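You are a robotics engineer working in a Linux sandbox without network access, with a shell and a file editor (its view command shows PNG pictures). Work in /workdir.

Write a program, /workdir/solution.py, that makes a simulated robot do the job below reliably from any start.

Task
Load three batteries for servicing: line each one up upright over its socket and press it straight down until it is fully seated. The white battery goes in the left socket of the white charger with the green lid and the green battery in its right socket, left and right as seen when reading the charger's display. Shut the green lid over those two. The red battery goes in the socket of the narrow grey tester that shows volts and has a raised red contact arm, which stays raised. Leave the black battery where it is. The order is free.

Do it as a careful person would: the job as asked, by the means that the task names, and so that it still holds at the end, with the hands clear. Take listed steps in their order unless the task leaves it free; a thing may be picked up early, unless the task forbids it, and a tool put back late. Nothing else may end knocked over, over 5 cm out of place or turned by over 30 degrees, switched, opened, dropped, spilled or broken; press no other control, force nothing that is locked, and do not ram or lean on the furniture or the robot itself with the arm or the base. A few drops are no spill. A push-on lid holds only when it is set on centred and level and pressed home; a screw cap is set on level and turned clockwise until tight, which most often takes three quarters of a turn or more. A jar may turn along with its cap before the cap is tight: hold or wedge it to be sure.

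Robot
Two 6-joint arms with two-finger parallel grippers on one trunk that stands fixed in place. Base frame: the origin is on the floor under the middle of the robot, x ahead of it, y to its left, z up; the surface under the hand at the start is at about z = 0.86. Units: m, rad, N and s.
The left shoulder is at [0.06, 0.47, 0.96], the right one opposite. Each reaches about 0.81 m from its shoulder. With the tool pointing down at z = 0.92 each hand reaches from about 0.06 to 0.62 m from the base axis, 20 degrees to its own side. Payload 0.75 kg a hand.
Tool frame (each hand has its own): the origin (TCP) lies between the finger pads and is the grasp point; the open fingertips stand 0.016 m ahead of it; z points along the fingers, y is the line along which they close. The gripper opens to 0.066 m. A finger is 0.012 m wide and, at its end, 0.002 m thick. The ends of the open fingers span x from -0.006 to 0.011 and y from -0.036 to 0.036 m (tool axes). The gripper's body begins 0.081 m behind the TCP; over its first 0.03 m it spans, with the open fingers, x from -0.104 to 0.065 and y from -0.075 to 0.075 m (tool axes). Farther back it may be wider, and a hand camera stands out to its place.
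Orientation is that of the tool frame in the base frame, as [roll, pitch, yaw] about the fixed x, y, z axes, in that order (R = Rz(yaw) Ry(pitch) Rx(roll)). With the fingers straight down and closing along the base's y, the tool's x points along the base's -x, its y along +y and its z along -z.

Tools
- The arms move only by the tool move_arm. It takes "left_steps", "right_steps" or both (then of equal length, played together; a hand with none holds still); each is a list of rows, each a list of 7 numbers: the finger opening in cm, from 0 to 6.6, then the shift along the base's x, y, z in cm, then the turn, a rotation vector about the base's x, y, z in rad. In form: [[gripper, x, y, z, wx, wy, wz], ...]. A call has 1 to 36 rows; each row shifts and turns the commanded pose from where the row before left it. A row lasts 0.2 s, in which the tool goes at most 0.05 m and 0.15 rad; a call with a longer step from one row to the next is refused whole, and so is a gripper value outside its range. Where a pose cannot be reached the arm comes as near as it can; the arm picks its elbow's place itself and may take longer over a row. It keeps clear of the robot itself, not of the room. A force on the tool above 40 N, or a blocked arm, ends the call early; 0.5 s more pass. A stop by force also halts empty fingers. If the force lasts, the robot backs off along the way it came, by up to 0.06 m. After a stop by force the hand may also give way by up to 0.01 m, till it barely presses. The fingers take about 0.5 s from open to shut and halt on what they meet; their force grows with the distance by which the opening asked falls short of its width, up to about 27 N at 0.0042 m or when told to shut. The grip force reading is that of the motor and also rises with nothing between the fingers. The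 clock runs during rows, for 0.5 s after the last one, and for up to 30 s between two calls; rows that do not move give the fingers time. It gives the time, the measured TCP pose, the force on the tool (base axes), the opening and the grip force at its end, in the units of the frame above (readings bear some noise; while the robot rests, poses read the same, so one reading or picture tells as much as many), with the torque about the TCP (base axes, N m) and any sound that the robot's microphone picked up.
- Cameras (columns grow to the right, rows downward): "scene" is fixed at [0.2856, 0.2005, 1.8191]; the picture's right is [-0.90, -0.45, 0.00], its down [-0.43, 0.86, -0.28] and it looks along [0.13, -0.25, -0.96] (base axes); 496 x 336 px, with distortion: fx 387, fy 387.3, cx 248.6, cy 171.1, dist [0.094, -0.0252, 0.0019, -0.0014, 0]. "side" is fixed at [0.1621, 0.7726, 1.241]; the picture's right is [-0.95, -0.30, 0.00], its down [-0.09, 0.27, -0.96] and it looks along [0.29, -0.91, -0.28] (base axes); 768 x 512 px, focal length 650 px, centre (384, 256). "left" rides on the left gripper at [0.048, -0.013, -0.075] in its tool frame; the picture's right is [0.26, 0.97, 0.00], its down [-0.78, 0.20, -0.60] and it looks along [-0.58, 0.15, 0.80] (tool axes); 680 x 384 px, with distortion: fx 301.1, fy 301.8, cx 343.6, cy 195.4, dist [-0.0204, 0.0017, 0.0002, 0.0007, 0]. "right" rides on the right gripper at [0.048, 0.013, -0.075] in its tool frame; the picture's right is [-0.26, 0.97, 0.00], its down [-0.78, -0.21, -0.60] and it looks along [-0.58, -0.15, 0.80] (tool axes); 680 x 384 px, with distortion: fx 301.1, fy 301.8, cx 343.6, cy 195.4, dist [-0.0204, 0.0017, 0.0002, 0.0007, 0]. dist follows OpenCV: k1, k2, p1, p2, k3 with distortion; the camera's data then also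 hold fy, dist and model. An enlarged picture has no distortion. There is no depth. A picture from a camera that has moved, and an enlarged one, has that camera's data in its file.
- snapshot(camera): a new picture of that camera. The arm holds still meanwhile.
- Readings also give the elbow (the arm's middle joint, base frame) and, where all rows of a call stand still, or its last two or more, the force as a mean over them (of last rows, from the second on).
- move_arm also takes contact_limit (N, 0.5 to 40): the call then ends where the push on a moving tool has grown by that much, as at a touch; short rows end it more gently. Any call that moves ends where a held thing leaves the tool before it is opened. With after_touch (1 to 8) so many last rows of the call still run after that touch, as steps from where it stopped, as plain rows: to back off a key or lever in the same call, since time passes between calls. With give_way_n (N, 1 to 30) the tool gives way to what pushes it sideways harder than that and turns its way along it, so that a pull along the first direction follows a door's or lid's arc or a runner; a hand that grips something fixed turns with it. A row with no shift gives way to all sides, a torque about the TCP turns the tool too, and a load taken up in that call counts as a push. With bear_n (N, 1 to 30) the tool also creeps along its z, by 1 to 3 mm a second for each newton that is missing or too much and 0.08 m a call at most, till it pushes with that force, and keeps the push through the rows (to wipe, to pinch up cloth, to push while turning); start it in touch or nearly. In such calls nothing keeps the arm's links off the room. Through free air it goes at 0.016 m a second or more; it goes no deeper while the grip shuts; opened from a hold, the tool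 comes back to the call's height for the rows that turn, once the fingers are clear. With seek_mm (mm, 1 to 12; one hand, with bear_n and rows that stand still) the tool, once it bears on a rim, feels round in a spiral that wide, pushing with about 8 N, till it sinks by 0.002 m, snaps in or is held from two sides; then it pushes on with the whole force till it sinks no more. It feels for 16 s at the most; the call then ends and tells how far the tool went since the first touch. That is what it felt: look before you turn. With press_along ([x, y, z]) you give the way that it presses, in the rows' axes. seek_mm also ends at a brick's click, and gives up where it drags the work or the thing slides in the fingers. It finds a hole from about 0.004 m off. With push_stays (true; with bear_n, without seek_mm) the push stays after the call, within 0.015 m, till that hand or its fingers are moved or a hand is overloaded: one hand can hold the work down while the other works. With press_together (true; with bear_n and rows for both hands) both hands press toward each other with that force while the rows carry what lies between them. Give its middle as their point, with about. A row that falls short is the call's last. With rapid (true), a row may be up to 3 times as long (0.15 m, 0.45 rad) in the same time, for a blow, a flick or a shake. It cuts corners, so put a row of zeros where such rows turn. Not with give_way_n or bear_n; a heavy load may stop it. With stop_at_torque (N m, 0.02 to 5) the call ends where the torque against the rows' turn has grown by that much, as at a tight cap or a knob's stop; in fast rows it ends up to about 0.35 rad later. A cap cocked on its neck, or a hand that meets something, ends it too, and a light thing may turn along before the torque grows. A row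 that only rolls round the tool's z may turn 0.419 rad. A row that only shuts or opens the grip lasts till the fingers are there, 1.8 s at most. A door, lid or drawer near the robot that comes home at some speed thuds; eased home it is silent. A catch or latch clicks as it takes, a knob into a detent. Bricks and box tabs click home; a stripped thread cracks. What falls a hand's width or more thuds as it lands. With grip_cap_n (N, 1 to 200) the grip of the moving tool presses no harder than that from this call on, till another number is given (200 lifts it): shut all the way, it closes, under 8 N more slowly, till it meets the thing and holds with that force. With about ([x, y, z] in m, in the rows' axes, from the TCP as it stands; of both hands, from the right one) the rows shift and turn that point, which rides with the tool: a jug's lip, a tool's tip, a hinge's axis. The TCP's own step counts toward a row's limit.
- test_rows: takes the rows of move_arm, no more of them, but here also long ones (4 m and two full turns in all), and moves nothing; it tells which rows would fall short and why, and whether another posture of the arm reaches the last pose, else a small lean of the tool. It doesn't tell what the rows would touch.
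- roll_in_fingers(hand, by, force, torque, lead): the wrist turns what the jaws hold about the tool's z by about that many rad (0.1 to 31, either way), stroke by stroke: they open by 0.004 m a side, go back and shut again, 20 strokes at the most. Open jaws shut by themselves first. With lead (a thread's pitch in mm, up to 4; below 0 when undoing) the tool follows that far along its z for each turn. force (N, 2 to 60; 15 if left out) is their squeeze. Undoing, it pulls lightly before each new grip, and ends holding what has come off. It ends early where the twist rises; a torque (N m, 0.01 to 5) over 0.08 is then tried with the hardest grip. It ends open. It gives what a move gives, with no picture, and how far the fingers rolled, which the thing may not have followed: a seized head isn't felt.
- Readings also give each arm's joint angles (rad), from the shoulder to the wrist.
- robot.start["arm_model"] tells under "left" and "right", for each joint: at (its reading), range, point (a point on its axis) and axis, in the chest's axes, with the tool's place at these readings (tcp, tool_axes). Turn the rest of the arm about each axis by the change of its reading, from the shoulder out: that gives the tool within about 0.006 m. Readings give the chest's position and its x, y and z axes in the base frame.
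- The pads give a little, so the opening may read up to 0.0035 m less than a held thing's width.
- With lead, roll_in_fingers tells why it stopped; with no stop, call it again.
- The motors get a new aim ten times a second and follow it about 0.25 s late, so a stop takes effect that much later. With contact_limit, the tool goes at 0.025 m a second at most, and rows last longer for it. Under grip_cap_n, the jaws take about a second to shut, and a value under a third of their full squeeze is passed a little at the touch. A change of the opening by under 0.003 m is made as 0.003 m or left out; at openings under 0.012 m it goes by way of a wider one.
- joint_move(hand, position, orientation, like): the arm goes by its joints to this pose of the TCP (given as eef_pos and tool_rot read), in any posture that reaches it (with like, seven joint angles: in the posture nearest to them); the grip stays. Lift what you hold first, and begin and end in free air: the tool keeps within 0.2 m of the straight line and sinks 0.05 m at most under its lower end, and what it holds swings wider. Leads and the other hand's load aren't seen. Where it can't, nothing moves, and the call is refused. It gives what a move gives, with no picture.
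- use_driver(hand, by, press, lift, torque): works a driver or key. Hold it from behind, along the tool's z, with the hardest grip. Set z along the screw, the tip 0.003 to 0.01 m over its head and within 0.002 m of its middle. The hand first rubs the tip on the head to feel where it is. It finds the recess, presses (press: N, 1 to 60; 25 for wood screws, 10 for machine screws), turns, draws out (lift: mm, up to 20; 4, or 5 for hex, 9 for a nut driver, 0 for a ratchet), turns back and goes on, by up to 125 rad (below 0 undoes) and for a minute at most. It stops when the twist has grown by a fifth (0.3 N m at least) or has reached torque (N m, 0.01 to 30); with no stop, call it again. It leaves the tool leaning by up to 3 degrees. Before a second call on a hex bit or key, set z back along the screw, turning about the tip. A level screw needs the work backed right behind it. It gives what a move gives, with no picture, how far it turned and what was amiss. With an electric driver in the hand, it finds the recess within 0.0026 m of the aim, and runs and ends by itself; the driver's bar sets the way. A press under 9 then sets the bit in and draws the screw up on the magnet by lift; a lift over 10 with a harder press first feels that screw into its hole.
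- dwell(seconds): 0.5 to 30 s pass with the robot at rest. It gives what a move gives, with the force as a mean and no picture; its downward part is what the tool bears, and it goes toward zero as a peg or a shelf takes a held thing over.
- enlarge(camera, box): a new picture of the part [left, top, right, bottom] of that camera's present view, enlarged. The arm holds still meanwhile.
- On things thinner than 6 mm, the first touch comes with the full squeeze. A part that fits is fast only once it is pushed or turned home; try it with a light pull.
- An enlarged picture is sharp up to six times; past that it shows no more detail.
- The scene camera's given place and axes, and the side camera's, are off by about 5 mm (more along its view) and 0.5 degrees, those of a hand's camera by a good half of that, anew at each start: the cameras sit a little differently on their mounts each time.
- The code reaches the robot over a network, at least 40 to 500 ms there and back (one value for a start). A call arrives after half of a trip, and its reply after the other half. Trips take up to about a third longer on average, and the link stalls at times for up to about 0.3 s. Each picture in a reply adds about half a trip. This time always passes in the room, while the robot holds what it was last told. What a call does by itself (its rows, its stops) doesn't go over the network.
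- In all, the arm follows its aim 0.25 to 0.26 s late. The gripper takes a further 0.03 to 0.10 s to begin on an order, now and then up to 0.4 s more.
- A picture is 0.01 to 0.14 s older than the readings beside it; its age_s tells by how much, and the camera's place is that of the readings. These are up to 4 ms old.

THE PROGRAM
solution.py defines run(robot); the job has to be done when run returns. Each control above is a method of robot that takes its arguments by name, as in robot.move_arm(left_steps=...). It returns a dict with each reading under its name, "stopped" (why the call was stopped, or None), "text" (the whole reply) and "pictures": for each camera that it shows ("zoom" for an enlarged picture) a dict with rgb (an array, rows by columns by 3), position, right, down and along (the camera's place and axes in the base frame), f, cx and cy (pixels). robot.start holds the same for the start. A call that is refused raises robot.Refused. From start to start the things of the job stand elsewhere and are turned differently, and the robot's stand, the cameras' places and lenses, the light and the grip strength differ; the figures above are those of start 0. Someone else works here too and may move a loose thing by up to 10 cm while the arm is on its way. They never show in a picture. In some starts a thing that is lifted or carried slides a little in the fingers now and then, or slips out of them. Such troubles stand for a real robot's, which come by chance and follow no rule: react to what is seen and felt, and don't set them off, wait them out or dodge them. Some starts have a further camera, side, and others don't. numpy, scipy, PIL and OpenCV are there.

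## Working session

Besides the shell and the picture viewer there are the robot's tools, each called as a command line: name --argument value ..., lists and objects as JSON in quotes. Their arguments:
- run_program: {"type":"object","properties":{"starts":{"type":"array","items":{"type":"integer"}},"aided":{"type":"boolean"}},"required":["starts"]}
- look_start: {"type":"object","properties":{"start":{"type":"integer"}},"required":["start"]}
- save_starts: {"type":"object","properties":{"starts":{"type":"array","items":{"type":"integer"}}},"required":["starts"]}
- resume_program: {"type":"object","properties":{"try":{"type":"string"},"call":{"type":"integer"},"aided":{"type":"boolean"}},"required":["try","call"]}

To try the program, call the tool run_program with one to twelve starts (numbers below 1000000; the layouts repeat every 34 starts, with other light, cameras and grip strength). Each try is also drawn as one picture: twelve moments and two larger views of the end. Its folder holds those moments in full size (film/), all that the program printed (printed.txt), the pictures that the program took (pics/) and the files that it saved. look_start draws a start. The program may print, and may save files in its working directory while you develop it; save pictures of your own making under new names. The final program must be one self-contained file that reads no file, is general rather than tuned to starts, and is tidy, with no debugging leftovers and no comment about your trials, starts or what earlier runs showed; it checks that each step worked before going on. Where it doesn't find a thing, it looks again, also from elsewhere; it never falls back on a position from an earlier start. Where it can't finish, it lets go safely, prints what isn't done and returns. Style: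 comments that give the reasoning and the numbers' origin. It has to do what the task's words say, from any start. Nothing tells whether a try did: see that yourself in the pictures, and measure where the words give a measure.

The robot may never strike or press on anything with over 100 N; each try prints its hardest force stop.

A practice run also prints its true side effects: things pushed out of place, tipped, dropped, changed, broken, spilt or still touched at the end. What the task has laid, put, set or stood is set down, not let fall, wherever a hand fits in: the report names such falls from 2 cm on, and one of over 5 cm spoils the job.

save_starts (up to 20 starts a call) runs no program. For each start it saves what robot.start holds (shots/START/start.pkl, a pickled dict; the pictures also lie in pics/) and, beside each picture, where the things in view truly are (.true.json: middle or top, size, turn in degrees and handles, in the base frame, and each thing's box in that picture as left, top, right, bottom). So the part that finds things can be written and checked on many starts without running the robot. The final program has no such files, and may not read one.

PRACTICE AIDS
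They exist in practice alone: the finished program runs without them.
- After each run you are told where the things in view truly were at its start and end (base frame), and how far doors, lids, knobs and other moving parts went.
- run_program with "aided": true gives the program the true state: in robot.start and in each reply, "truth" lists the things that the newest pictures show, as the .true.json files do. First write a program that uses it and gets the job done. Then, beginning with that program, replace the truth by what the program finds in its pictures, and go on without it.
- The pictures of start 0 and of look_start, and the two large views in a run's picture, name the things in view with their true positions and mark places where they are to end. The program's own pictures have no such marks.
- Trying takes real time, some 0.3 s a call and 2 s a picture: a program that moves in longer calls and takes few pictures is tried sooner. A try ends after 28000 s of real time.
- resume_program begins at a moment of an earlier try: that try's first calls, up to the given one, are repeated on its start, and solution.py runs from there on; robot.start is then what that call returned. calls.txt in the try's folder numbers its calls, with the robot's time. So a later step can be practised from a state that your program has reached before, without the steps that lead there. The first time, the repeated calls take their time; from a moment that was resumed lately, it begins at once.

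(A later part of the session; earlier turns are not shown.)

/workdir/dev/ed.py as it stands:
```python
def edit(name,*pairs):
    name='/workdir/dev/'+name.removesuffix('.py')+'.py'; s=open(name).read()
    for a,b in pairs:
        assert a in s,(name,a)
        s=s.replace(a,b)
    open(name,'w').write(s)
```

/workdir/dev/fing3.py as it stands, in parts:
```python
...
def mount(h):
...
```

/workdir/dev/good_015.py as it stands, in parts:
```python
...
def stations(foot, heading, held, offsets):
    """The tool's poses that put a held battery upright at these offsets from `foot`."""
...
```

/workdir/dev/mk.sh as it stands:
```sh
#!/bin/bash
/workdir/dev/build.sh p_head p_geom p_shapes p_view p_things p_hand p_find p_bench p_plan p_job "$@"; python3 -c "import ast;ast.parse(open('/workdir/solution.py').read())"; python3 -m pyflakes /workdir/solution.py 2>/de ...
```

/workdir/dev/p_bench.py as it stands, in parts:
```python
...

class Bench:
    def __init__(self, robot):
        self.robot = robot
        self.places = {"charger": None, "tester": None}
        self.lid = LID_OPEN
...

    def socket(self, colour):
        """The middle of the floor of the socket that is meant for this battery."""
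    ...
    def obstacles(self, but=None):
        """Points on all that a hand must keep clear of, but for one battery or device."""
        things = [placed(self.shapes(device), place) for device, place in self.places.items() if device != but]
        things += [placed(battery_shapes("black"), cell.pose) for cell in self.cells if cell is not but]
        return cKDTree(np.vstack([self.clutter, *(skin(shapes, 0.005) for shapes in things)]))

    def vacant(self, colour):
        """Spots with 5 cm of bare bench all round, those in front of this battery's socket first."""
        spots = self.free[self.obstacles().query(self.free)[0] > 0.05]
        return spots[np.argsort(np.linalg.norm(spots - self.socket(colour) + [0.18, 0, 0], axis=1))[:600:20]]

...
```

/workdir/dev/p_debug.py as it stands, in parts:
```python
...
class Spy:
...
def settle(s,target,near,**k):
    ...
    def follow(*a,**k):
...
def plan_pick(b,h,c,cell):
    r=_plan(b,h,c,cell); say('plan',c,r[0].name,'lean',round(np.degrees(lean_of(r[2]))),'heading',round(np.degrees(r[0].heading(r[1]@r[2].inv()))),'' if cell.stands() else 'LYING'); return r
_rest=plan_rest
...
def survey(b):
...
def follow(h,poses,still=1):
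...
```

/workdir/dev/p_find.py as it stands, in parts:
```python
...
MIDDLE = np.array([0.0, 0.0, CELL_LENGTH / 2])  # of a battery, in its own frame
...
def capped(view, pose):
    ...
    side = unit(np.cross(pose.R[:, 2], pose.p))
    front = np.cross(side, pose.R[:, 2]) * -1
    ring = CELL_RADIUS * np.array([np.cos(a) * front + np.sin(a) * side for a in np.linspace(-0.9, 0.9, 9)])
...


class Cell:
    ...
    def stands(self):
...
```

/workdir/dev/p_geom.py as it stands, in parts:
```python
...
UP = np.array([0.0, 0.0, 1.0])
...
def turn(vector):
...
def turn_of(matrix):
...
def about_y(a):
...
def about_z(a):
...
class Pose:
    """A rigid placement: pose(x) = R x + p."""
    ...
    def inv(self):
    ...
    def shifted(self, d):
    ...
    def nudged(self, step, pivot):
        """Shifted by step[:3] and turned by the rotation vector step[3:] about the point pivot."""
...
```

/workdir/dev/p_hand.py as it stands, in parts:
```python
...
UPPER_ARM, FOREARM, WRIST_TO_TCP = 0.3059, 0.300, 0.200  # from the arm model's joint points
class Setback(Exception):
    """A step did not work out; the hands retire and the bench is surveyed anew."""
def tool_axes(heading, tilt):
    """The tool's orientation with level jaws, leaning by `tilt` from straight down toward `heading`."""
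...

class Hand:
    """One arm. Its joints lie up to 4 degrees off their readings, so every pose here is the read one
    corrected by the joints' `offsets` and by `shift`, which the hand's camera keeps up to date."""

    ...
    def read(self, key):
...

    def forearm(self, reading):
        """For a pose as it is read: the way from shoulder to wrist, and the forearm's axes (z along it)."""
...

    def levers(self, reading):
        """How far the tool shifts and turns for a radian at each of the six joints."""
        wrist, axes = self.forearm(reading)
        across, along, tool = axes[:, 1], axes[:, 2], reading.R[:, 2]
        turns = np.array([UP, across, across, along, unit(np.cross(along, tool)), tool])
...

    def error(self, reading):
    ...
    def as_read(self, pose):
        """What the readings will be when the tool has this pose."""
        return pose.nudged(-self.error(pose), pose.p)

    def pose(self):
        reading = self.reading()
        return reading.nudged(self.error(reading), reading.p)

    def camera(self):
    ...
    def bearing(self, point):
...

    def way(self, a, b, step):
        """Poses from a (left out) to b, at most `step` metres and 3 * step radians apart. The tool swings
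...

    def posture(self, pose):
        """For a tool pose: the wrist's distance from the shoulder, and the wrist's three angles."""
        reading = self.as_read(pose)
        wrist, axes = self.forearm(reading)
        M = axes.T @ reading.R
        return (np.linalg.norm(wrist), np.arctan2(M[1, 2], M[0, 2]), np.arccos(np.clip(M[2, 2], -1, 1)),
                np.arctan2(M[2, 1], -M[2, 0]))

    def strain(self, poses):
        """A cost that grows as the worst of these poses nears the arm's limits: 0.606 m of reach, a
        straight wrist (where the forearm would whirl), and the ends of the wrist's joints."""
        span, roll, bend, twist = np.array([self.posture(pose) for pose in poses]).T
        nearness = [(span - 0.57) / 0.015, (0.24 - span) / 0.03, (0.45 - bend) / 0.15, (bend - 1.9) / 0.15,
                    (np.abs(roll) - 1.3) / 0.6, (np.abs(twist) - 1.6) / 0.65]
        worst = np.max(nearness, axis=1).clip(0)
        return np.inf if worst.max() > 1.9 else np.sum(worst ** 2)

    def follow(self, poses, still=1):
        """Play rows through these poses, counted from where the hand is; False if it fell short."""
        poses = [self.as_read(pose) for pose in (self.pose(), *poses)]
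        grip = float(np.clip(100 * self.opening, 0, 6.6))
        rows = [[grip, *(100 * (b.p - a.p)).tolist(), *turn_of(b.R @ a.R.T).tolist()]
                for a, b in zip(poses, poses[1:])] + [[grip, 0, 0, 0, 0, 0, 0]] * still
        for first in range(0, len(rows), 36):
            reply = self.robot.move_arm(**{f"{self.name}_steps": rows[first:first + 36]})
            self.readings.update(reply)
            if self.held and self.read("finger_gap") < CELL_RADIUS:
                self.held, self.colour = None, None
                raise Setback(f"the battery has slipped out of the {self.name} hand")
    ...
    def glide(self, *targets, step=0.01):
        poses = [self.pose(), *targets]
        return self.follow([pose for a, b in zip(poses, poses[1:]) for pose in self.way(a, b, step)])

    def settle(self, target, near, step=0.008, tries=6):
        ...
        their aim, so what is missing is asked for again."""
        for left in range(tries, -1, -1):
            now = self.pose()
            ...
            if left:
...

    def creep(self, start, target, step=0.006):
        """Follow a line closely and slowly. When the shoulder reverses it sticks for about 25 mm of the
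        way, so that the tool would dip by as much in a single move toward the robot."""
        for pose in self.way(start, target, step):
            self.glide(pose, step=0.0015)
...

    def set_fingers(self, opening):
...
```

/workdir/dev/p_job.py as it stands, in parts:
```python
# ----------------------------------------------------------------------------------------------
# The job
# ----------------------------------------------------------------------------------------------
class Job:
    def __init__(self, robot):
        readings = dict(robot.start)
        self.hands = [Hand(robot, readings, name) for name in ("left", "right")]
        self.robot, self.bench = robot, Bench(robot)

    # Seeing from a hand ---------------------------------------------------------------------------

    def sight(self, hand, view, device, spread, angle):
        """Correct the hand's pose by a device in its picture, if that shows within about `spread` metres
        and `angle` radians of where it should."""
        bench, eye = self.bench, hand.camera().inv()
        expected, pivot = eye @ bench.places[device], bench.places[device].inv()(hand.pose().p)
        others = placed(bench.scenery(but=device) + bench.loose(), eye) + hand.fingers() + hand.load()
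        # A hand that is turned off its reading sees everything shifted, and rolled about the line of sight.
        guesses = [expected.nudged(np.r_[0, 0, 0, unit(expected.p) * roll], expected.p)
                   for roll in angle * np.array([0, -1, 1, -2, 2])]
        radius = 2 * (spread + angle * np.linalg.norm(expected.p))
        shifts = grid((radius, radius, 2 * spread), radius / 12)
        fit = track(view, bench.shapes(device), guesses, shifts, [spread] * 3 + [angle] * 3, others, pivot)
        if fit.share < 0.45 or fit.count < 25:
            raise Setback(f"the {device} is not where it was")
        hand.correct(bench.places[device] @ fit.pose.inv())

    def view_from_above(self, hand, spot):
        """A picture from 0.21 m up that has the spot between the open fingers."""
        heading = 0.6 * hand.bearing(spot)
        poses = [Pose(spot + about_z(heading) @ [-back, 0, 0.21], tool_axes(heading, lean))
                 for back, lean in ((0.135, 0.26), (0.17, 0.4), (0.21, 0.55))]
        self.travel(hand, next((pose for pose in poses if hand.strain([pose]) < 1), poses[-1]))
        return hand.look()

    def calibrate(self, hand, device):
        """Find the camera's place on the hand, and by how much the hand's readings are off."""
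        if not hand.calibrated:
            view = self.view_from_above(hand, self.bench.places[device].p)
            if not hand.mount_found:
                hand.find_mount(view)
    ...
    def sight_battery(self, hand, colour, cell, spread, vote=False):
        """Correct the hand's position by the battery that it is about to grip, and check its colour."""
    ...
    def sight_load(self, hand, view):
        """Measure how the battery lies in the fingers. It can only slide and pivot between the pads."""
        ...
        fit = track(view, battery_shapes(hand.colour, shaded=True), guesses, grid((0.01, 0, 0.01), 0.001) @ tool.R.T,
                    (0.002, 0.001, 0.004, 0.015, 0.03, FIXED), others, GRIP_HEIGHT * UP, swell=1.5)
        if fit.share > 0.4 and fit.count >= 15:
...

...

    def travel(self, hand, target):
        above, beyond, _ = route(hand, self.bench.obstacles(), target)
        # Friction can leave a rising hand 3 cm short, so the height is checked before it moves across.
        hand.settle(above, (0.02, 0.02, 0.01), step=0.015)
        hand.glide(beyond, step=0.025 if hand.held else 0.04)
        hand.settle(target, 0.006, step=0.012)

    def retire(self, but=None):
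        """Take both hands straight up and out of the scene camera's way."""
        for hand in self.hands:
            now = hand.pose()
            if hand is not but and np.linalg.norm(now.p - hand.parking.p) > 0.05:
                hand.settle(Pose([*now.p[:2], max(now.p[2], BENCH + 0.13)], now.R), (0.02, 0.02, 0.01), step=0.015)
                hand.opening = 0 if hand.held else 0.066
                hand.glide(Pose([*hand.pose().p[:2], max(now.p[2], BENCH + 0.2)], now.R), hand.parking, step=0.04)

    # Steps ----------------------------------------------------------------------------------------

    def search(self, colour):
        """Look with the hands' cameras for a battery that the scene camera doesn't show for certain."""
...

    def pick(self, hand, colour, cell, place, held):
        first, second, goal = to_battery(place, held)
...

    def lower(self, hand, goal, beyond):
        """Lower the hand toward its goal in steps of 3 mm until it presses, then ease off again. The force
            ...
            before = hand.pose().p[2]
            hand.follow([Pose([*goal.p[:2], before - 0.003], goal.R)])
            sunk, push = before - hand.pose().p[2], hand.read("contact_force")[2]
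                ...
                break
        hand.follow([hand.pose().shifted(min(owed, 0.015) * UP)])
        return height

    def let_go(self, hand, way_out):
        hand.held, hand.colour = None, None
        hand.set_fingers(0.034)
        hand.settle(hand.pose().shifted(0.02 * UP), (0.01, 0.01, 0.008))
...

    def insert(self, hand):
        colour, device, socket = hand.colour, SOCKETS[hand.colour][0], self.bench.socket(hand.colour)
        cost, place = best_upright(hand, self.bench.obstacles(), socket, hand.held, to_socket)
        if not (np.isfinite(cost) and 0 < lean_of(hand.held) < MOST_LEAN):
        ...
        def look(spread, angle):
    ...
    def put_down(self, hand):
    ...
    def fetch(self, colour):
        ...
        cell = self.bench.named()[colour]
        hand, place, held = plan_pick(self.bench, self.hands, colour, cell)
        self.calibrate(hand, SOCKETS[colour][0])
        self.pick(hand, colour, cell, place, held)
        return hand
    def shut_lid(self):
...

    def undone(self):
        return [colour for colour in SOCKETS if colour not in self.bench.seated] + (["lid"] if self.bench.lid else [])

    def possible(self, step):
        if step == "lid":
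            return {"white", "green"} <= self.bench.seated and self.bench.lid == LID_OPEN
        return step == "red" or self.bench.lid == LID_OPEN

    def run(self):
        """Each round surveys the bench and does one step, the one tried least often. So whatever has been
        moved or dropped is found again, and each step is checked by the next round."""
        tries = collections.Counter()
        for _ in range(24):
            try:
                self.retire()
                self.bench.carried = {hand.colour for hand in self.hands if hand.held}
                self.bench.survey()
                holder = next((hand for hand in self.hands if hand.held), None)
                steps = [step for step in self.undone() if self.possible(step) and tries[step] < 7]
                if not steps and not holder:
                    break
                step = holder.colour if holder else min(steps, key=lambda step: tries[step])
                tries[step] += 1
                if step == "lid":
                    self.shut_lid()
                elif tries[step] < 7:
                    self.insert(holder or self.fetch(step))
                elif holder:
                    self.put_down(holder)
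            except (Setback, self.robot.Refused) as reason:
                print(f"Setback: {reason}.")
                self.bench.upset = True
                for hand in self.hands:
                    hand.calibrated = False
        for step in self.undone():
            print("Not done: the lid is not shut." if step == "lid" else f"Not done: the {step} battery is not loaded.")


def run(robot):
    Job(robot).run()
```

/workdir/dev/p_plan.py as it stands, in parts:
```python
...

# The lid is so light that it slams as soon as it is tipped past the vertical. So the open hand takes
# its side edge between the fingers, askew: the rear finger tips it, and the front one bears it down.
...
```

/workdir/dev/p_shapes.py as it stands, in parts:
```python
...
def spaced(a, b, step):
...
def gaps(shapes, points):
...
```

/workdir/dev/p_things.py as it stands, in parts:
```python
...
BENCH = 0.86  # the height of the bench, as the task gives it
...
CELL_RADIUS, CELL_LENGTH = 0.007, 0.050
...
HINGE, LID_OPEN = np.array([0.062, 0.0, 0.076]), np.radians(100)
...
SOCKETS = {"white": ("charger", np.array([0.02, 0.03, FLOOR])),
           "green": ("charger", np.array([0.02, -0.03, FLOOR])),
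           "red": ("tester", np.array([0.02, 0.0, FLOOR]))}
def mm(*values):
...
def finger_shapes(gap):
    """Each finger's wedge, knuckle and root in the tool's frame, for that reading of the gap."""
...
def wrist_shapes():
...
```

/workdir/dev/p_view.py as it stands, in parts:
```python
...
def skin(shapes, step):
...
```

View /tmp/m.png

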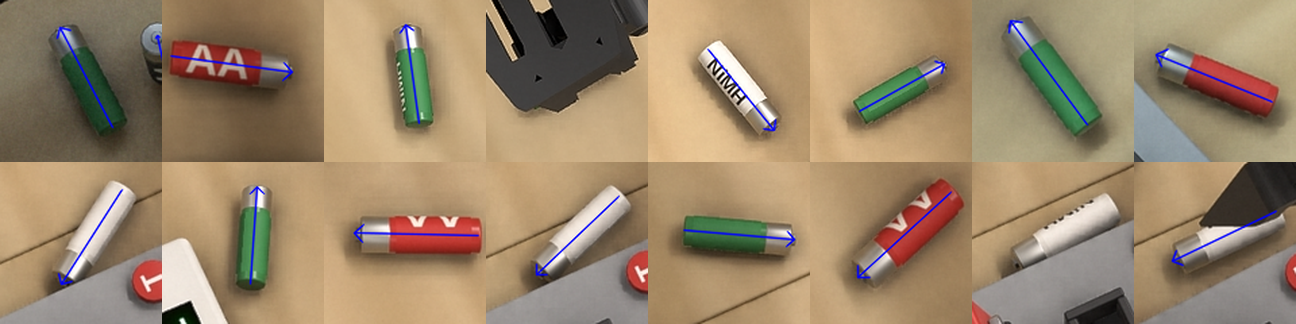

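```bash
cd /workdir; mkdir -p dev/bak1; cp dev/p_*.py dev/bak1/; python3 - <<'E'
import sys; sys.path.insert(0,'dev')
from ed import edit
edit('p_find',('front = np.cross(side, pose.R[:, 2]) * -1','front = np.cross(pose.R[:, 2], side)'))
s=open('dev/p_hand.py').read()
def between(s,a,b,new):
    i=s.index(a); j=s.index(b,i); return s[:i]+new+s[j:]
s=between(s,'    def forearm(self','    def levers','''    def wrist(self, pose):
        """The way from the shoulder to the wrist, for a pose of the tool."""
        return pose.p - WRIST_TO_TCP * pose.R[:, 2] - self.shoulder

''')
s=s.replace('''        wrist, axes = self.forearm(reading)
        across,''','''        wrist = self.wrist(reading)
        axes = forearm_axes(wrist)
        across,''')
s=s.replace('''class Hand:
''','''def forearm_axes(wrist):
    """The forearm's axes (z along it) with the wrist there, counted from the shoulder, and the elbow up."""
    span = np.linalg.norm(wrist)
    droop = np.arccos(np.clip((span ** 2 + FOREARM ** 2 - UPPER_ARM ** 2) / (2 * span * FOREARM), -1, 1))
    return about_z(np.arctan2(wrist[1], wrist[0])) @ about_y(np.arccos(wrist[2] / span) + droop)


def straight(a, b, step):
    """Poses on the straight way from a (left out) to b, at most `step` metres and 3 * step radians apart."""
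    swing = turn_of(b.R @ a.R.T)
    count = max(1, int(np.ceil(max(np.linalg.norm(b.p - a.p), np.linalg.norm(swing) / 3) / step)))
    return [Pose(a.p + s * (b.p - a.p), turn(s * swing) @ a.R) for s in np.arange(1, count + 1) / count]


class Hand:
''')
s=between(s,'    def way(self','    def strain','''    def posture(self, pose):
        """For a pose of the tool: the way from shoulder to wrist, and the wrist's roll, bend and twist."""
        reading = self.as_read(pose)
        wrist = self.wrist(reading)
        M = forearm_axes(wrist).T @ reading.R
        return np.array([*wrist, np.arctan2(M[1, 2], M[0, 2]), np.arccos(np.clip(M[2, 2], -1, 1)),
                         np.arctan2(M[2, 1], -M[2, 0])])

    def swing(self, a, b, step):
        """Like `straight`, for long ways. Here it is the wrist that goes straight, while its joints turn
        evenly, so that the whole way is within reach if its ends are."""
        def poses(count):
            for *wrist, roll, bend, twist in np.linspace(self.posture(a), self.posture(b), count + 1):
                R = forearm_axes(np.array(wrist)) @ about_z(roll) @ about_y(bend) @ about_z(twist)
                yield self.as_true(Pose(self.shoulder + wrist + WRIST_TO_TCP * R[:, 2], R))

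        coarse = list(poses(10))
        longest = max(len(straight(*pair, step / 10)) for pair in zip(coarse, coarse[1:]))
        return [*list(poses(longest))[1:-1], b]

    def raised(self, pose, height):
        """The pose lifted to this height over the bench, and drawn in as far as the arm's reach demands."""
        pose = pose.shifted(max(0, BENCH + height - pose.p[2]) * UP)
        wrist = self.wrist(self.as_read(pose))
        room = np.sqrt(max(0.58 ** 2 - wrist[2] ** 2, 0.01))
        return pose.shifted(wrist * [1, 1, 0] * min(0, room / np.hypot(*wrist[:2]) - 1))

''')
s=s.replace('''        span, roll, bend, twist = np.array([self.posture(pose) for pose in poses]).T
''','''        *wrist, roll, bend, twist = np.array([self.posture(pose) for pose in poses]).T
        span = np.linalg.norm(wrist, axis=0)
''')
s=s.replace('''    def pose(self):
        reading = self.reading()
        return reading.nudged(self.error(reading), reading.p)
''','''    def as_true(self, reading):
        return reading.nudged(self.error(reading), reading.p)

    def pose(self):
        return self.as_true(self.reading())
''')
s=s.replace('''        """What the readings will be when the tool has this pose."""
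        return pose.nudged(-self.error(pose), pose.p)
''','''        """What the readings will be when the tool has this pose."""
        return pose.nudged(-self.error(pose), pose.p)
''')
s=s.replace('for pose in self.way(a, b, step)]','for pose in straight(a, b, step)]').replace('for pose in self.way(start, target, step):','for pose in straight(start, target, step):')
s=between(s,'        for left in range(tries','    def creep','''        shortfalls = 0
        for left in range(tries, -1, -1):
            now = self.pose()
            if np.all(np.abs(target.p - now.p) <= near) and np.linalg.norm(turn_of(target.R @ now.R.T)) < 0.03:
                return True
            if not left or shortfalls == 2:
                return False
            shortfalls += not self.glide(target, step=step)

''')
open('dev/p_hand.py','w').write(s)
E
sed -n 1,200p dev/p_hand.py | sed -n 30,125p
```

```text
class Hand:
    """One arm. Its joints lie up to 4 degrees off their readings, so every pose here is the read one
    corrected by the joints' `offsets` and by `shift`, which the hand's camera keeps up to date."""

    def __init__(self, robot, readings, name):
        self.robot, self.readings, self.name = robot, readings, name
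        side = 1 if name == "left" else -1
        self.shoulder = np.array([0.06, 0.47 * side, 0.96])
        along, right = unit([-0.577, 0.1528 * side, 0.8022]), unit([0.256 * side, 0.9667, 0])
        self.mount = Pose([0.048, -0.013 * side, -0.075], np.c_[right, np.cross(along, right), along])
        # Parked, the hand hangs over the robot's own base, where it hides none of the bench.
        self.parking = Pose([0.11, 0.2 * side, 1.12], tool_axes(-1.3 * side, 0))
        self.offsets, self.shift = np.zeros(6), np.zeros(3)
        self.mount_found = self.calibrated = False
        self.opening = self.read("finger_gap")
        self.held, self.colour = None, None  # the battery between the fingers: its pose in the tool's frame

    def read(self, key):
        return np.array(self.readings[f"{self.name}_{key}"], float)

    def wrist(self, pose):
        """The way from the shoulder to the wrist, for a pose of the tool."""
        return pose.p - WRIST_TO_TCP * pose.R[:, 2] - self.shoulder

    def levers(self, reading):
        """How far the tool shifts and turns for a radian at each of the six joints."""
        wrist = self.wrist(reading)
        axes = forearm_axes(wrist)
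        across, along, tool = axes[:, 1], axes[:, 2], reading.R[:, 2]
        turns = np.array([UP, across, across, along, unit(np.cross(along, tool)), tool])
        pivots = self.shoulder + np.array([0 * UP, 0 * UP, wrist - FOREARM * along, wrist, wrist, wrist])
        return np.hstack([np.cross(turns, reading.p - pivots), turns]).T

    def error(self, reading):
        return self.levers(reading) @ self.offsets + [*self.shift, 0, 0, 0]

    def reading(self):
        return Pose(self.read("eef_pos"), Rotation.from_euler("xyz", self.read("tool_rot")).as_matrix())

    def as_read(self, pose):
        """What the readings will be when the tool has this pose."""
        return pose.nudged(-self.error(pose), pose.p)

    def as_true(self, reading):
        return reading.nudged(self.error(reading), reading.p)

    def pose(self):
        return self.as_true(self.reading())

    def camera(self):
        return self.pose() @ self.mount

    def correct(self, camera):
        """Take the camera's pose as a picture has shown it. The turn is put down to the joints, and the
        shift to the scene camera, by which all places were found."""
        now, true = self.pose(), camera @ self.mount.inv()
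        self.offsets = self.offsets + np.linalg.lstsq(self.levers(self.reading()),
                                                      [0, 0, 0, *turn_of(true.R @ now.R.T)], rcond=0.01)[0]
        self.shift = self.shift + true.p - self.pose().p

    def bearing(self, point):
        return np.arctan2(*(point - self.shoulder)[1::-1])

    def heading(self, pose):
        """Which way the tool faces, counted to within half a turn of the way from the shoulder."""
        bearing = self.bearing(pose.p)
        x, y, _ = about_z(-bearing) @ pose.R[:, 1]
        return bearing + np.arctan2(-x, y)

    def posture(self, pose):
        """For a pose of the tool: the way from shoulder to wrist, and the wrist's roll, bend and twist."""
        reading = self.as_read(pose)
        wrist = self.wrist(reading)
        M = forearm_axes(wrist).T @ reading.R
        return np.array([*wrist, np.arctan2(M[1, 2], M[0, 2]), np.arccos(np.clip(M[2, 2], -1, 1)),
                         np.arctan2(M[2, 1], -M[2, 0])])

    def swing(self, a, b, step):
        """Like `straight`, for long ways. Here it is the wrist that goes straight, while its joints turn
        evenly, so that the whole way is within reach if its ends are."""
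        def poses(count):
            for *wrist, roll, bend, twist in np.linspace(self.posture(a), self.posture(b), count + 1):
                R = forearm_axes(np.array(wrist)) @ about_z(roll) @ about_y(bend) @ about_z(twist)
                yield self.as_true(Pose(self.shoulder + wrist + WRIST_TO_TCP * R[:, 2], R))

        coarse = list(poses(10))
        longest = max(len(straight(*pair, step / 10)) for pair in zip(coarse, coarse[1:]))
        return [*list(poses(longest))[1:-1], b]

    def raised(self, pose, height):
        """The pose lifted to this height over the bench, and drawn in as far as the arm's reach demands."""
        pose = pose.shifted(max(0, BENCH + height - pose.p[2]) * UP)
        wrist = self.wrist(self.as_read(pose))
        room = np.sqrt(max(0.58 ** 2 - wrist[2] ** 2, 0.01))
        return pose.shifted(wrist * [1, 1, 0] * min(0, room / np.hypot(*wrist[:2]) - 1))
```

```bash
cd /workdir; python3 - <<'E'
import sys; sys.path.insert(0,'dev')
from ed import edit
def between(s,a,b,new):
    i=s.index(a); j=s.index(b,i); return s[:i]+new+s[j:]
edit('p_bench',('''        """Points on all that a hand must keep clear of, but for one battery or device."""
''','''        """All that a hand must keep clear of, but for one battery or device."""
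'''),
('''        return cKDTree(np.vstack([self.clutter, *(skin(shapes, 0.005) for shapes in things)]))
''','''        points = np.vstack([self.clutter, *(skin(shapes, 0.005) for shapes in things)])
        return Obstacles([shape for shapes in things for shape in shapes], cKDTree(points))
'''),
('self.obstacles().query(self.free)','self.obstacles().points.query(self.free)'),
('''

class Bench:''','''Obstacles = collections.namedtuple("Obstacles", "shapes points")  # the known things; points on all things


class Bench:'''))
s=open('dev/p_plan.py').read()
s=between(s,'# ------','# The lid is so light','''# ----------------------------------------------------------------------------------------------
# Planning. The charger is too far off for an upright hand, so a battery is gripped with the tool
# leaning, and keeps that lean until it is in its socket. It is round, so the heading is free at
# either end. `place` is a battery's pose on the bench or in a socket, with the hand on its -x side,
# and `held` its pose in the tool's frame.
# ----------------------------------------------------------------------------------------------
PAD = mm(2, 0, 8)  # the middle of the pads, in the tool's frame
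TIP = mm(2, 0, 15)  # as far in as a lying battery gets before the fingertips meet the bench
GRIP_HEIGHT = 0.043  # over the foot: the fingertips then stay 8 mm over the rim of the socket
MOST_LEAN = np.radians(57)  # beyond this the camera loses sight of the socket
ROOMY, TIGHT, WIDEST = 0.036, 0.024, 0.066  # openings that leave 11, 5 and (endwise) 8 mm a side
HAND_POINTS = skin(finger_shapes(ROOMY) + wrist_shapes(), 0.014)
WRIST_CORNERS = np.vstack([shape.corners for shape in wrist_shapes()])
WEDGE_POINTS = {opening: np.vstack([spaced(a, b, 0.004) for wedge in finger_shapes(opening)[::3]
                                    for a, b in itertools.combinations(wedge.corners, 2)])
                for opening in (ROOMY, TIGHT, WIDEST)}
Grip = collections.namedtuple("Grip", "held opening width", defaults=(ROOMY, 2 * CELL_RADIUS))


def grip_at(lean, pinch=PAD, spin=0.0, height=GRIP_HEIGHT):
    """`held` for a tool that leans so far from the battery's axis, and is spun so far about its own."""
    R = tool_axes(0, lean) @ about_z(spin)
    return Pose(height * UP - R @ pinch, R).inv()


def lean_of(held):
    return np.arctan2(-held.R[0, 2], -held.R[2, 2])


def lying_grips():
    """The grips for a lying battery, each with a cost for the detours that it takes. The best goes straight
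    into the socket, the next stand it on the bench, and the rest only lay it somewhere better."""
    for lean, spin, height, opening in itertools.product(np.radians(np.arange(50, 131, 10)), (0, np.pi),
                                                         (GRIP_HEIGHT, 0.025, 0.007), (ROOMY, TIGHT)):
        detour = 12 if lean > MOST_LEAN + 0.1 or height < 0.02 else 5 if spin or height < GRIP_HEIGHT else 0
        yield detour + 3 * (opening == TIGHT), Grip(grip_at(lean, TIP, spin, height), opening)
    # Close beside something there is no room for a finger, so it is taken by its ends.
    for roll, spin in itertools.product(np.radians(np.arange(-40, 41, 10)), (-np.pi / 2, np.pi / 2)):
        yield 15, Grip(grip_at(np.pi / 2, TIP, spin, MIDDLE[2]) @ Pose(R=about_z(roll)), WIDEST, CELL_LENGTH)


def to_battery(place, held):
    """The tool's stations on its way to grip a battery. From each the camera, which rides behind the
    fingers and looks ahead, has all of the battery in view."""
    return [place @ held.inv() @ Pose(offset) for offset in mm((20, 0, -80), (7, 0, -28), (0, 0, 0))]


def to_socket(place, held):
    """The tool's stations on its way to a socket: the foot passes 8 mm over the rim, then goes straight down."""
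    return [place @ Pose(offset) @ held.inv() for offset in mm((-60, 0, 40), (-25, 0, 34), (0, 0, 30), (0, 0, 0))]


def crowding(obstacles, poses, margin=0.025, points=HAND_POINTS):
    """A cost that grows as the hand comes within `margin` of anything, in the worst of these poses."""
    distances, _ = obstacles.points.query([pose(points) for pose in poses], distance_upper_bound=margin)
    nearness = (1 - distances / margin).clip(0)
    return 2 * np.max(np.sum(nearness ** 2, axis=1)) + 8 * nearness.max() ** 3


def effort(hand, obstacles, place, grip, stations=to_battery):
    """The cost of a way in; infinite if the arm doesn't reach or the hand would touch something."""
    poses = stations(place, grip.held)
    cost, heading = hand.strain(poses), hand.heading(poses[-1])
    fingers = np.vstack([pose(WEDGE_POINTS[grip.opening]) for pose in poses[-2:]])
    if not np.isfinite(cost) or poses[-1](WRIST_CORNERS)[:, 2].min() < BENCH + 0.03 or fingers[:, 2].min() < BENCH - 0.001:
        return np.inf
    room = gaps(obstacles.shapes, fingers).min()
    if room < 0.002:
        return np.inf
    # The hand would rather face away from its shoulder and from the robot, and have a free sight.
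    points = np.vstack([HAND_POINTS, np.linspace(hand.mount.p, grip.held(0.02 * UP), 12)[:8]])
    return (cost + 0.3 * (heading - hand.bearing(place.p)) ** 2 + 0.1 * heading ** 2
            + crowding(obstacles, poses, points=points) + 3000 * max(0, 0.006 - room))


def cheapest(options):
    """Of tuples that begin with a cost."""
    return min(options, key=lambda option: option[0], default=(np.inf, None))


def best_upright(hand, obstacles, foot, grip, stations=to_battery):
    """The cost and place of the best way for this hand to face a battery that stands at `foot`."""
    places = [Pose(foot, about_z(hand.bearing(foot) + off)) for off in np.radians(np.arange(-100, 101, 10))]
    return cheapest((effort(hand, obstacles, place, grip, stations), place) for place in places)


def plan_pick(bench, hands, colour, cell):
    """The hand, place and grip with which to pick this battery up. A grip that won't do for the socket
    comes last: the battery then has to be put down and gripped anew."""
    obstacles, options = bench.obstacles(but=cell), []
    for hand in hands:
        if cell.stands():
            for lean in np.radians(np.arange(15, 56, 5)):
                put, _ = best_upright(hand, obstacles, bench.socket(colour), Grip(grip_at(lean), TIGHT), to_socket)
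                get, place = best_upright(hand, obstacles, cell.pose.p, Grip(grip_at(lean)))
                # The more the tool leans, the less the camera sees of the socket.
                view = 4 * lean ** 2 + 60 * max(0, lean - np.pi / 4)
                options.append((get + view + (put if np.isfinite(put) else 60), hand, place, Grip(grip_at(lean))))
        else:
            options += [(detour + effort(hand, obstacles, cell.pose, grip), hand, cell.pose, grip)
                        for detour, grip in lying_grips()]
    cost, *plan = cheapest(options)
    if not np.isfinite(cost):
        raise Setback(f"no hand reaches the {colour} battery")
    return plan


def plan_rest(bench, hand):
    """A free place on the bench for the held battery. It is stood up if the grip allows; else it is laid
    so that it can be gripped for standing it up."""
    obstacles, spots, grip = bench.obstacles(), bench.vacant(hand.colour), Grip(hand.held)
    cost, place = cheapest(best_upright(hand, obstacles, spot, grip) for spot in spots)
    if cost > 20:
        raising = Grip(grip_at(np.radians(50), TIP))
        # Of a lying battery's turns about its own axis, the one that has the tool over it.
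        roll = about_z(np.arctan2(-hand.held.R[2, 1], hand.held.R[2, 0]))
        places = [Pose(spot + CELL_RADIUS * UP, about_z(a) @ about_y(np.pi / 2)) @ Pose(-MIDDLE)
                  for spot in spots for a in np.radians(np.arange(0, 360, 15))]
        laid = [(effort(hand, obstacles, p @ Pose(R=roll), grip) + effort(hand, obstacles, p, raising) + 10,
                 p @ Pose(R=roll)) for p in places]
        cost, place = cheapest([(cost, place), *laid])
    if not np.isfinite(cost):
        raise Setback(f"there is no free spot for the {hand.colour} battery")
    return place


def route(hand, obstacles, target):
    """The poses over the hand and over its target between which it crosses: no higher than it takes to
    pass everything with room to spare."""
    points = np.vstack([HAND_POINTS, hand.held(np.outer(mm(0, 24, 48), UP))]) if hand.held else HAND_POINTS
    options = []
    for height in np.arange(0.11, 0.28, 0.02):
        corners = [hand.raised(pose, height) for pose in (hand.pose(), target)]
        across = hand.swing(*corners, 0.03)
        lowest = min(pose(points)[:, 2].min() for pose in across) - BENCH
        options.append((crowding(obstacles, across, 0.045, points) + 10 * height + 300 * max(0, 0.055 - lowest), corners))
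    return cheapest(options)[1]


''')
open('dev/p_plan.py','w').write(s)

s=open('dev/p_job.py').read()
s=between(s,'    def travel','    # Steps ---','''    def travel(self, hand, target):
        above, beyond = route(hand, self.bench.obstacles(), target)
        # Friction can leave a rising hand 3 cm short, so the height is checked before it moves across.
        hand.settle(above, (0.02, 0.02, 0.01), step=0.015)
        hand.glide(*hand.swing(hand.pose(), beyond, 0.025 if hand.held else 0.04), step=0.045)
        if len(straight(hand.pose(), beyond, 0.06)) > 1:
            raise Setback(f"the {hand.name} hand has not got across")
        hand.settle(target, 0.006, step=0.012)

    def retire(self, but=None):
        """Take both hands up and out of the scene camera's way."""
        for hand in self.hands:
            if hand is not but and np.linalg.norm(hand.pose().p - hand.parking.p) > 0.05:
                hand.settle(hand.raised(hand.pose(), 0.13), (0.02, 0.02, 0.01), step=0.015)
                hand.opening = 0 if hand.held else WIDEST
                above = hand.raised(hand.pose(), 0.2)
                hand.glide(above, *hand.swing(above, hand.parking, 0.04), step=0.045)

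''')
s=between(s,'    def pick(','    def lower','''    def pick(self, hand, colour, cell, place, grip):
        first, second, goal = to_battery(place, grip.held)
        hand.opening = grip.opening
        self.travel(hand, first)
        self.sight_battery(hand, colour, cell, 0.008, vote=True)
        for pose, near in ((second, 0.003), (goal, 0.0015)):
            hand.settle(pose, (near, near, 0.004))
            self.sight_battery(hand, colour, cell, 0.003)
        hand.settle(goal, (0.0015, 0.0015, 0.0025))
        if not hand.settle(goal, (0.0025, 0.0025, 0.0035)):
            raise Setback(f"the hand does not get to the {colour} battery")
        hand.set_fingers(0)
        # The pads give, so that the gap reads 2 mm less than the battery's width.
        if abs(hand.read("finger_gap") - (grip.width - 0.002)) > 0.0035:
            hand.set_fingers(grip.opening)
            raise Setback(f"the fingers missed the {colour} battery")
        # The jaws have centred it and laid it along their pads; what the hand was off otherwise remains.
        off = hand.pose().inv() @ goal
        hand.held = grip.held.nudged([*(off(PAD) - PAD) * [1, 0, 1], 0, turn_of(off.R)[1], 0], PAD)
        hand.colour = colour
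        self.bench.cells.remove(cell)
        hand.settle(hand.pose().shifted(0.05 * UP), (0.01, 0.01, 0.012))
        self.sight_load(hand, hand.look())

''')
s=between(s,'    def undone','def run(robot)','''    def undone(self):
        return [colour for colour in SOCKETS if colour not in self.bench.seated] + (["lid"] if self.bench.lid else [])

    def possible(self, step):
        if step == "lid":
            return {"white", "green"} <= self.bench.seated and self.bench.lid == LID_OPEN
        return step == "red" or self.bench.lid == LID_OPEN

    def play_round(self):
        """Survey the bench and do one step, the one tried least often. So whatever has been moved or
        dropped is found again, and each step is checked by the next round."""
        self.retire()
        self.bench.carried = {hand.colour for hand in self.hands if hand.held}
        self.bench.survey()
        holder = next((hand for hand in self.hands if hand.held), None)
        steps = [step for step in self.undone() if self.possible(step) and self.tries[step] < 8]
        if not steps and not holder:
            self.finished = True
            return
        step = holder.colour if holder else min(steps, key=lambda step: self.tries[step])
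        self.tries[step] += 1
        if step == "lid":
            self.shut_lid()
        elif holder and self.tries[step] % 3 == 0:
            self.put_down(holder)  # this grip has had its chances
        else:
            self.insert(holder or self.fetch(step))

    def attempt(self, action, *arguments):
        try:
            action(*arguments)
        except (Setback, self.robot.Refused) as reason:
            print(f"Setback: {reason}.")
            self.bench.upset = True
            for hand in self.hands:
                hand.calibrated = False

    def run(self):
        for _ in range(30):
            if not self.finished:
                self.attempt(self.play_round)
        for hand in self.hands:
            if hand.held:
                self.attempt(self.put_down, hand)
        self.attempt(self.retire)
        for step in self.undone():
            print("Not done: the lid is not shut." if step == "lid" else f"Not done: the {step} battery is not loaded.")


''')
open('dev/p_job.py','w').write(s)
edit('p_job',('''        self.robot, self.bench = robot, Bench(robot)
''','''        self.robot, self.bench = robot, Bench(robot)
        self.tries, self.finished = collections.Counter(), False
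'''),
('others, GRIP_HEIGHT * UP, swell=1.5)','others, hand.held.inv()(PAD) * UP, swell=1.5)'),
('hand.follow([Pose([*goal.p[:2], before - 0.003], goal.R)])','hand.glide(Pose([*goal.p[:2], before - 0.003], goal.R), step=0.04)'),
('hand.follow([hand.pose().shifted(min(owed, 0.015) * UP)])','hand.glide(hand.pose().shifted(min(owed, 0.015) * UP), step=0.04)'),
('hand.set_fingers(0.034)','hand.set_fingers(hand.read("finger_gap") + 0.022)'),
('best_upright(hand, self.bench.obstacles(), socket, hand.held, to_socket)','best_upright(hand, self.bench.obstacles(), socket, Grip(hand.held, TIGHT), to_socket)'),
('hand, place, held = plan_pick','hand, place, grip = plan_pick'),('self.pick(hand, colour, cell, place, held)','self.pick(hand, colour, cell, place, grip)'))
edit('p_debug',("lean_of(r[2])","lean_of(r[2].held)"),("r[1]@r[2].inv()))),","r[1]@r[2].held.inv()))),'open',r[2].opening,'at',round(r[2].held.inv()(TIP)[2]*1000),"))
E
dev/mk.sh; cat dev/t_plan2.py
```

```text
exec(open('/workdir/dev/rep.py').read())
class FR:
    def __init__(s,d): s.d=d
def bench_of(run,k=1):
    d=f'/workdir/runs/{run}'; F=sorted(glob.glob(d+'/pics/*scene.png'),key=lambda f:int(os.path.basename(f).split('_')[0]))
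    st=list(pickle.load(open(d+'/states.pkl','rb')).values())[0]; j,h,v,c=rebuild(st,F[k]); j.bench.map_clutter(v); return j
if __name__=='__main__':
  j=bench_of(sys.argv[1]); B=j.bench; print({d:p.p for d,p in B.places.items()},len(B.free),B.vacant('white')[:4,:2])
  for col in ('white','green','red'):
    t=time.time(); hand,place,held=plan_pick(B,j.hands,col,B.named()[col]); print(col,hand.name,np.degrees(lean_of(held)).round(),np.degrees(hand.heading(place@held.inv())).round(),round(time.time()-t,1))
  cell=B.named()['white']; B.cells.remove(cell); c=B.places['charger'].p
  for xy in [(-.12,0),(-.1,-.1),(-.2,.08),(0,.12),(0,-.11)]:
    o=[]
    for a in range(0,360,60):
        cell=Cell(Pose(c+[*xy,CELL_RADIUS],about_z(np.radians(a))@about_y(np.pi/2))@Pose(-MIDDLE),1,np.eye(4)[0]*300); B.cells.append(cell); t=time.time()
        try:
            hand,place,held=plan_pick(B,j.hands,'white',cell); e=effort(hand,B.obstacles(but=cell),place,held); B.cells.remove(cell)
            hand.held,hand.colour=held,'white'; r=plan_rest(B,hand); hand.held=None
            o.append(f"{a}:{hand.name[0]}{np.degrees(lean_of(held)):.0f} e{e:.0f} {'UP' if r.R[2,2]>.5 else 'lay'}({r.p[0]:.2f},{r.p[1]:.2f}) {time.time()-t:.0f}s")
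        except Setback as e:
            o.append(f'{a}:{e}')
            if cell in B.cells: B.cells.remove(cell)
    print(xy,' | '.join(o))
```

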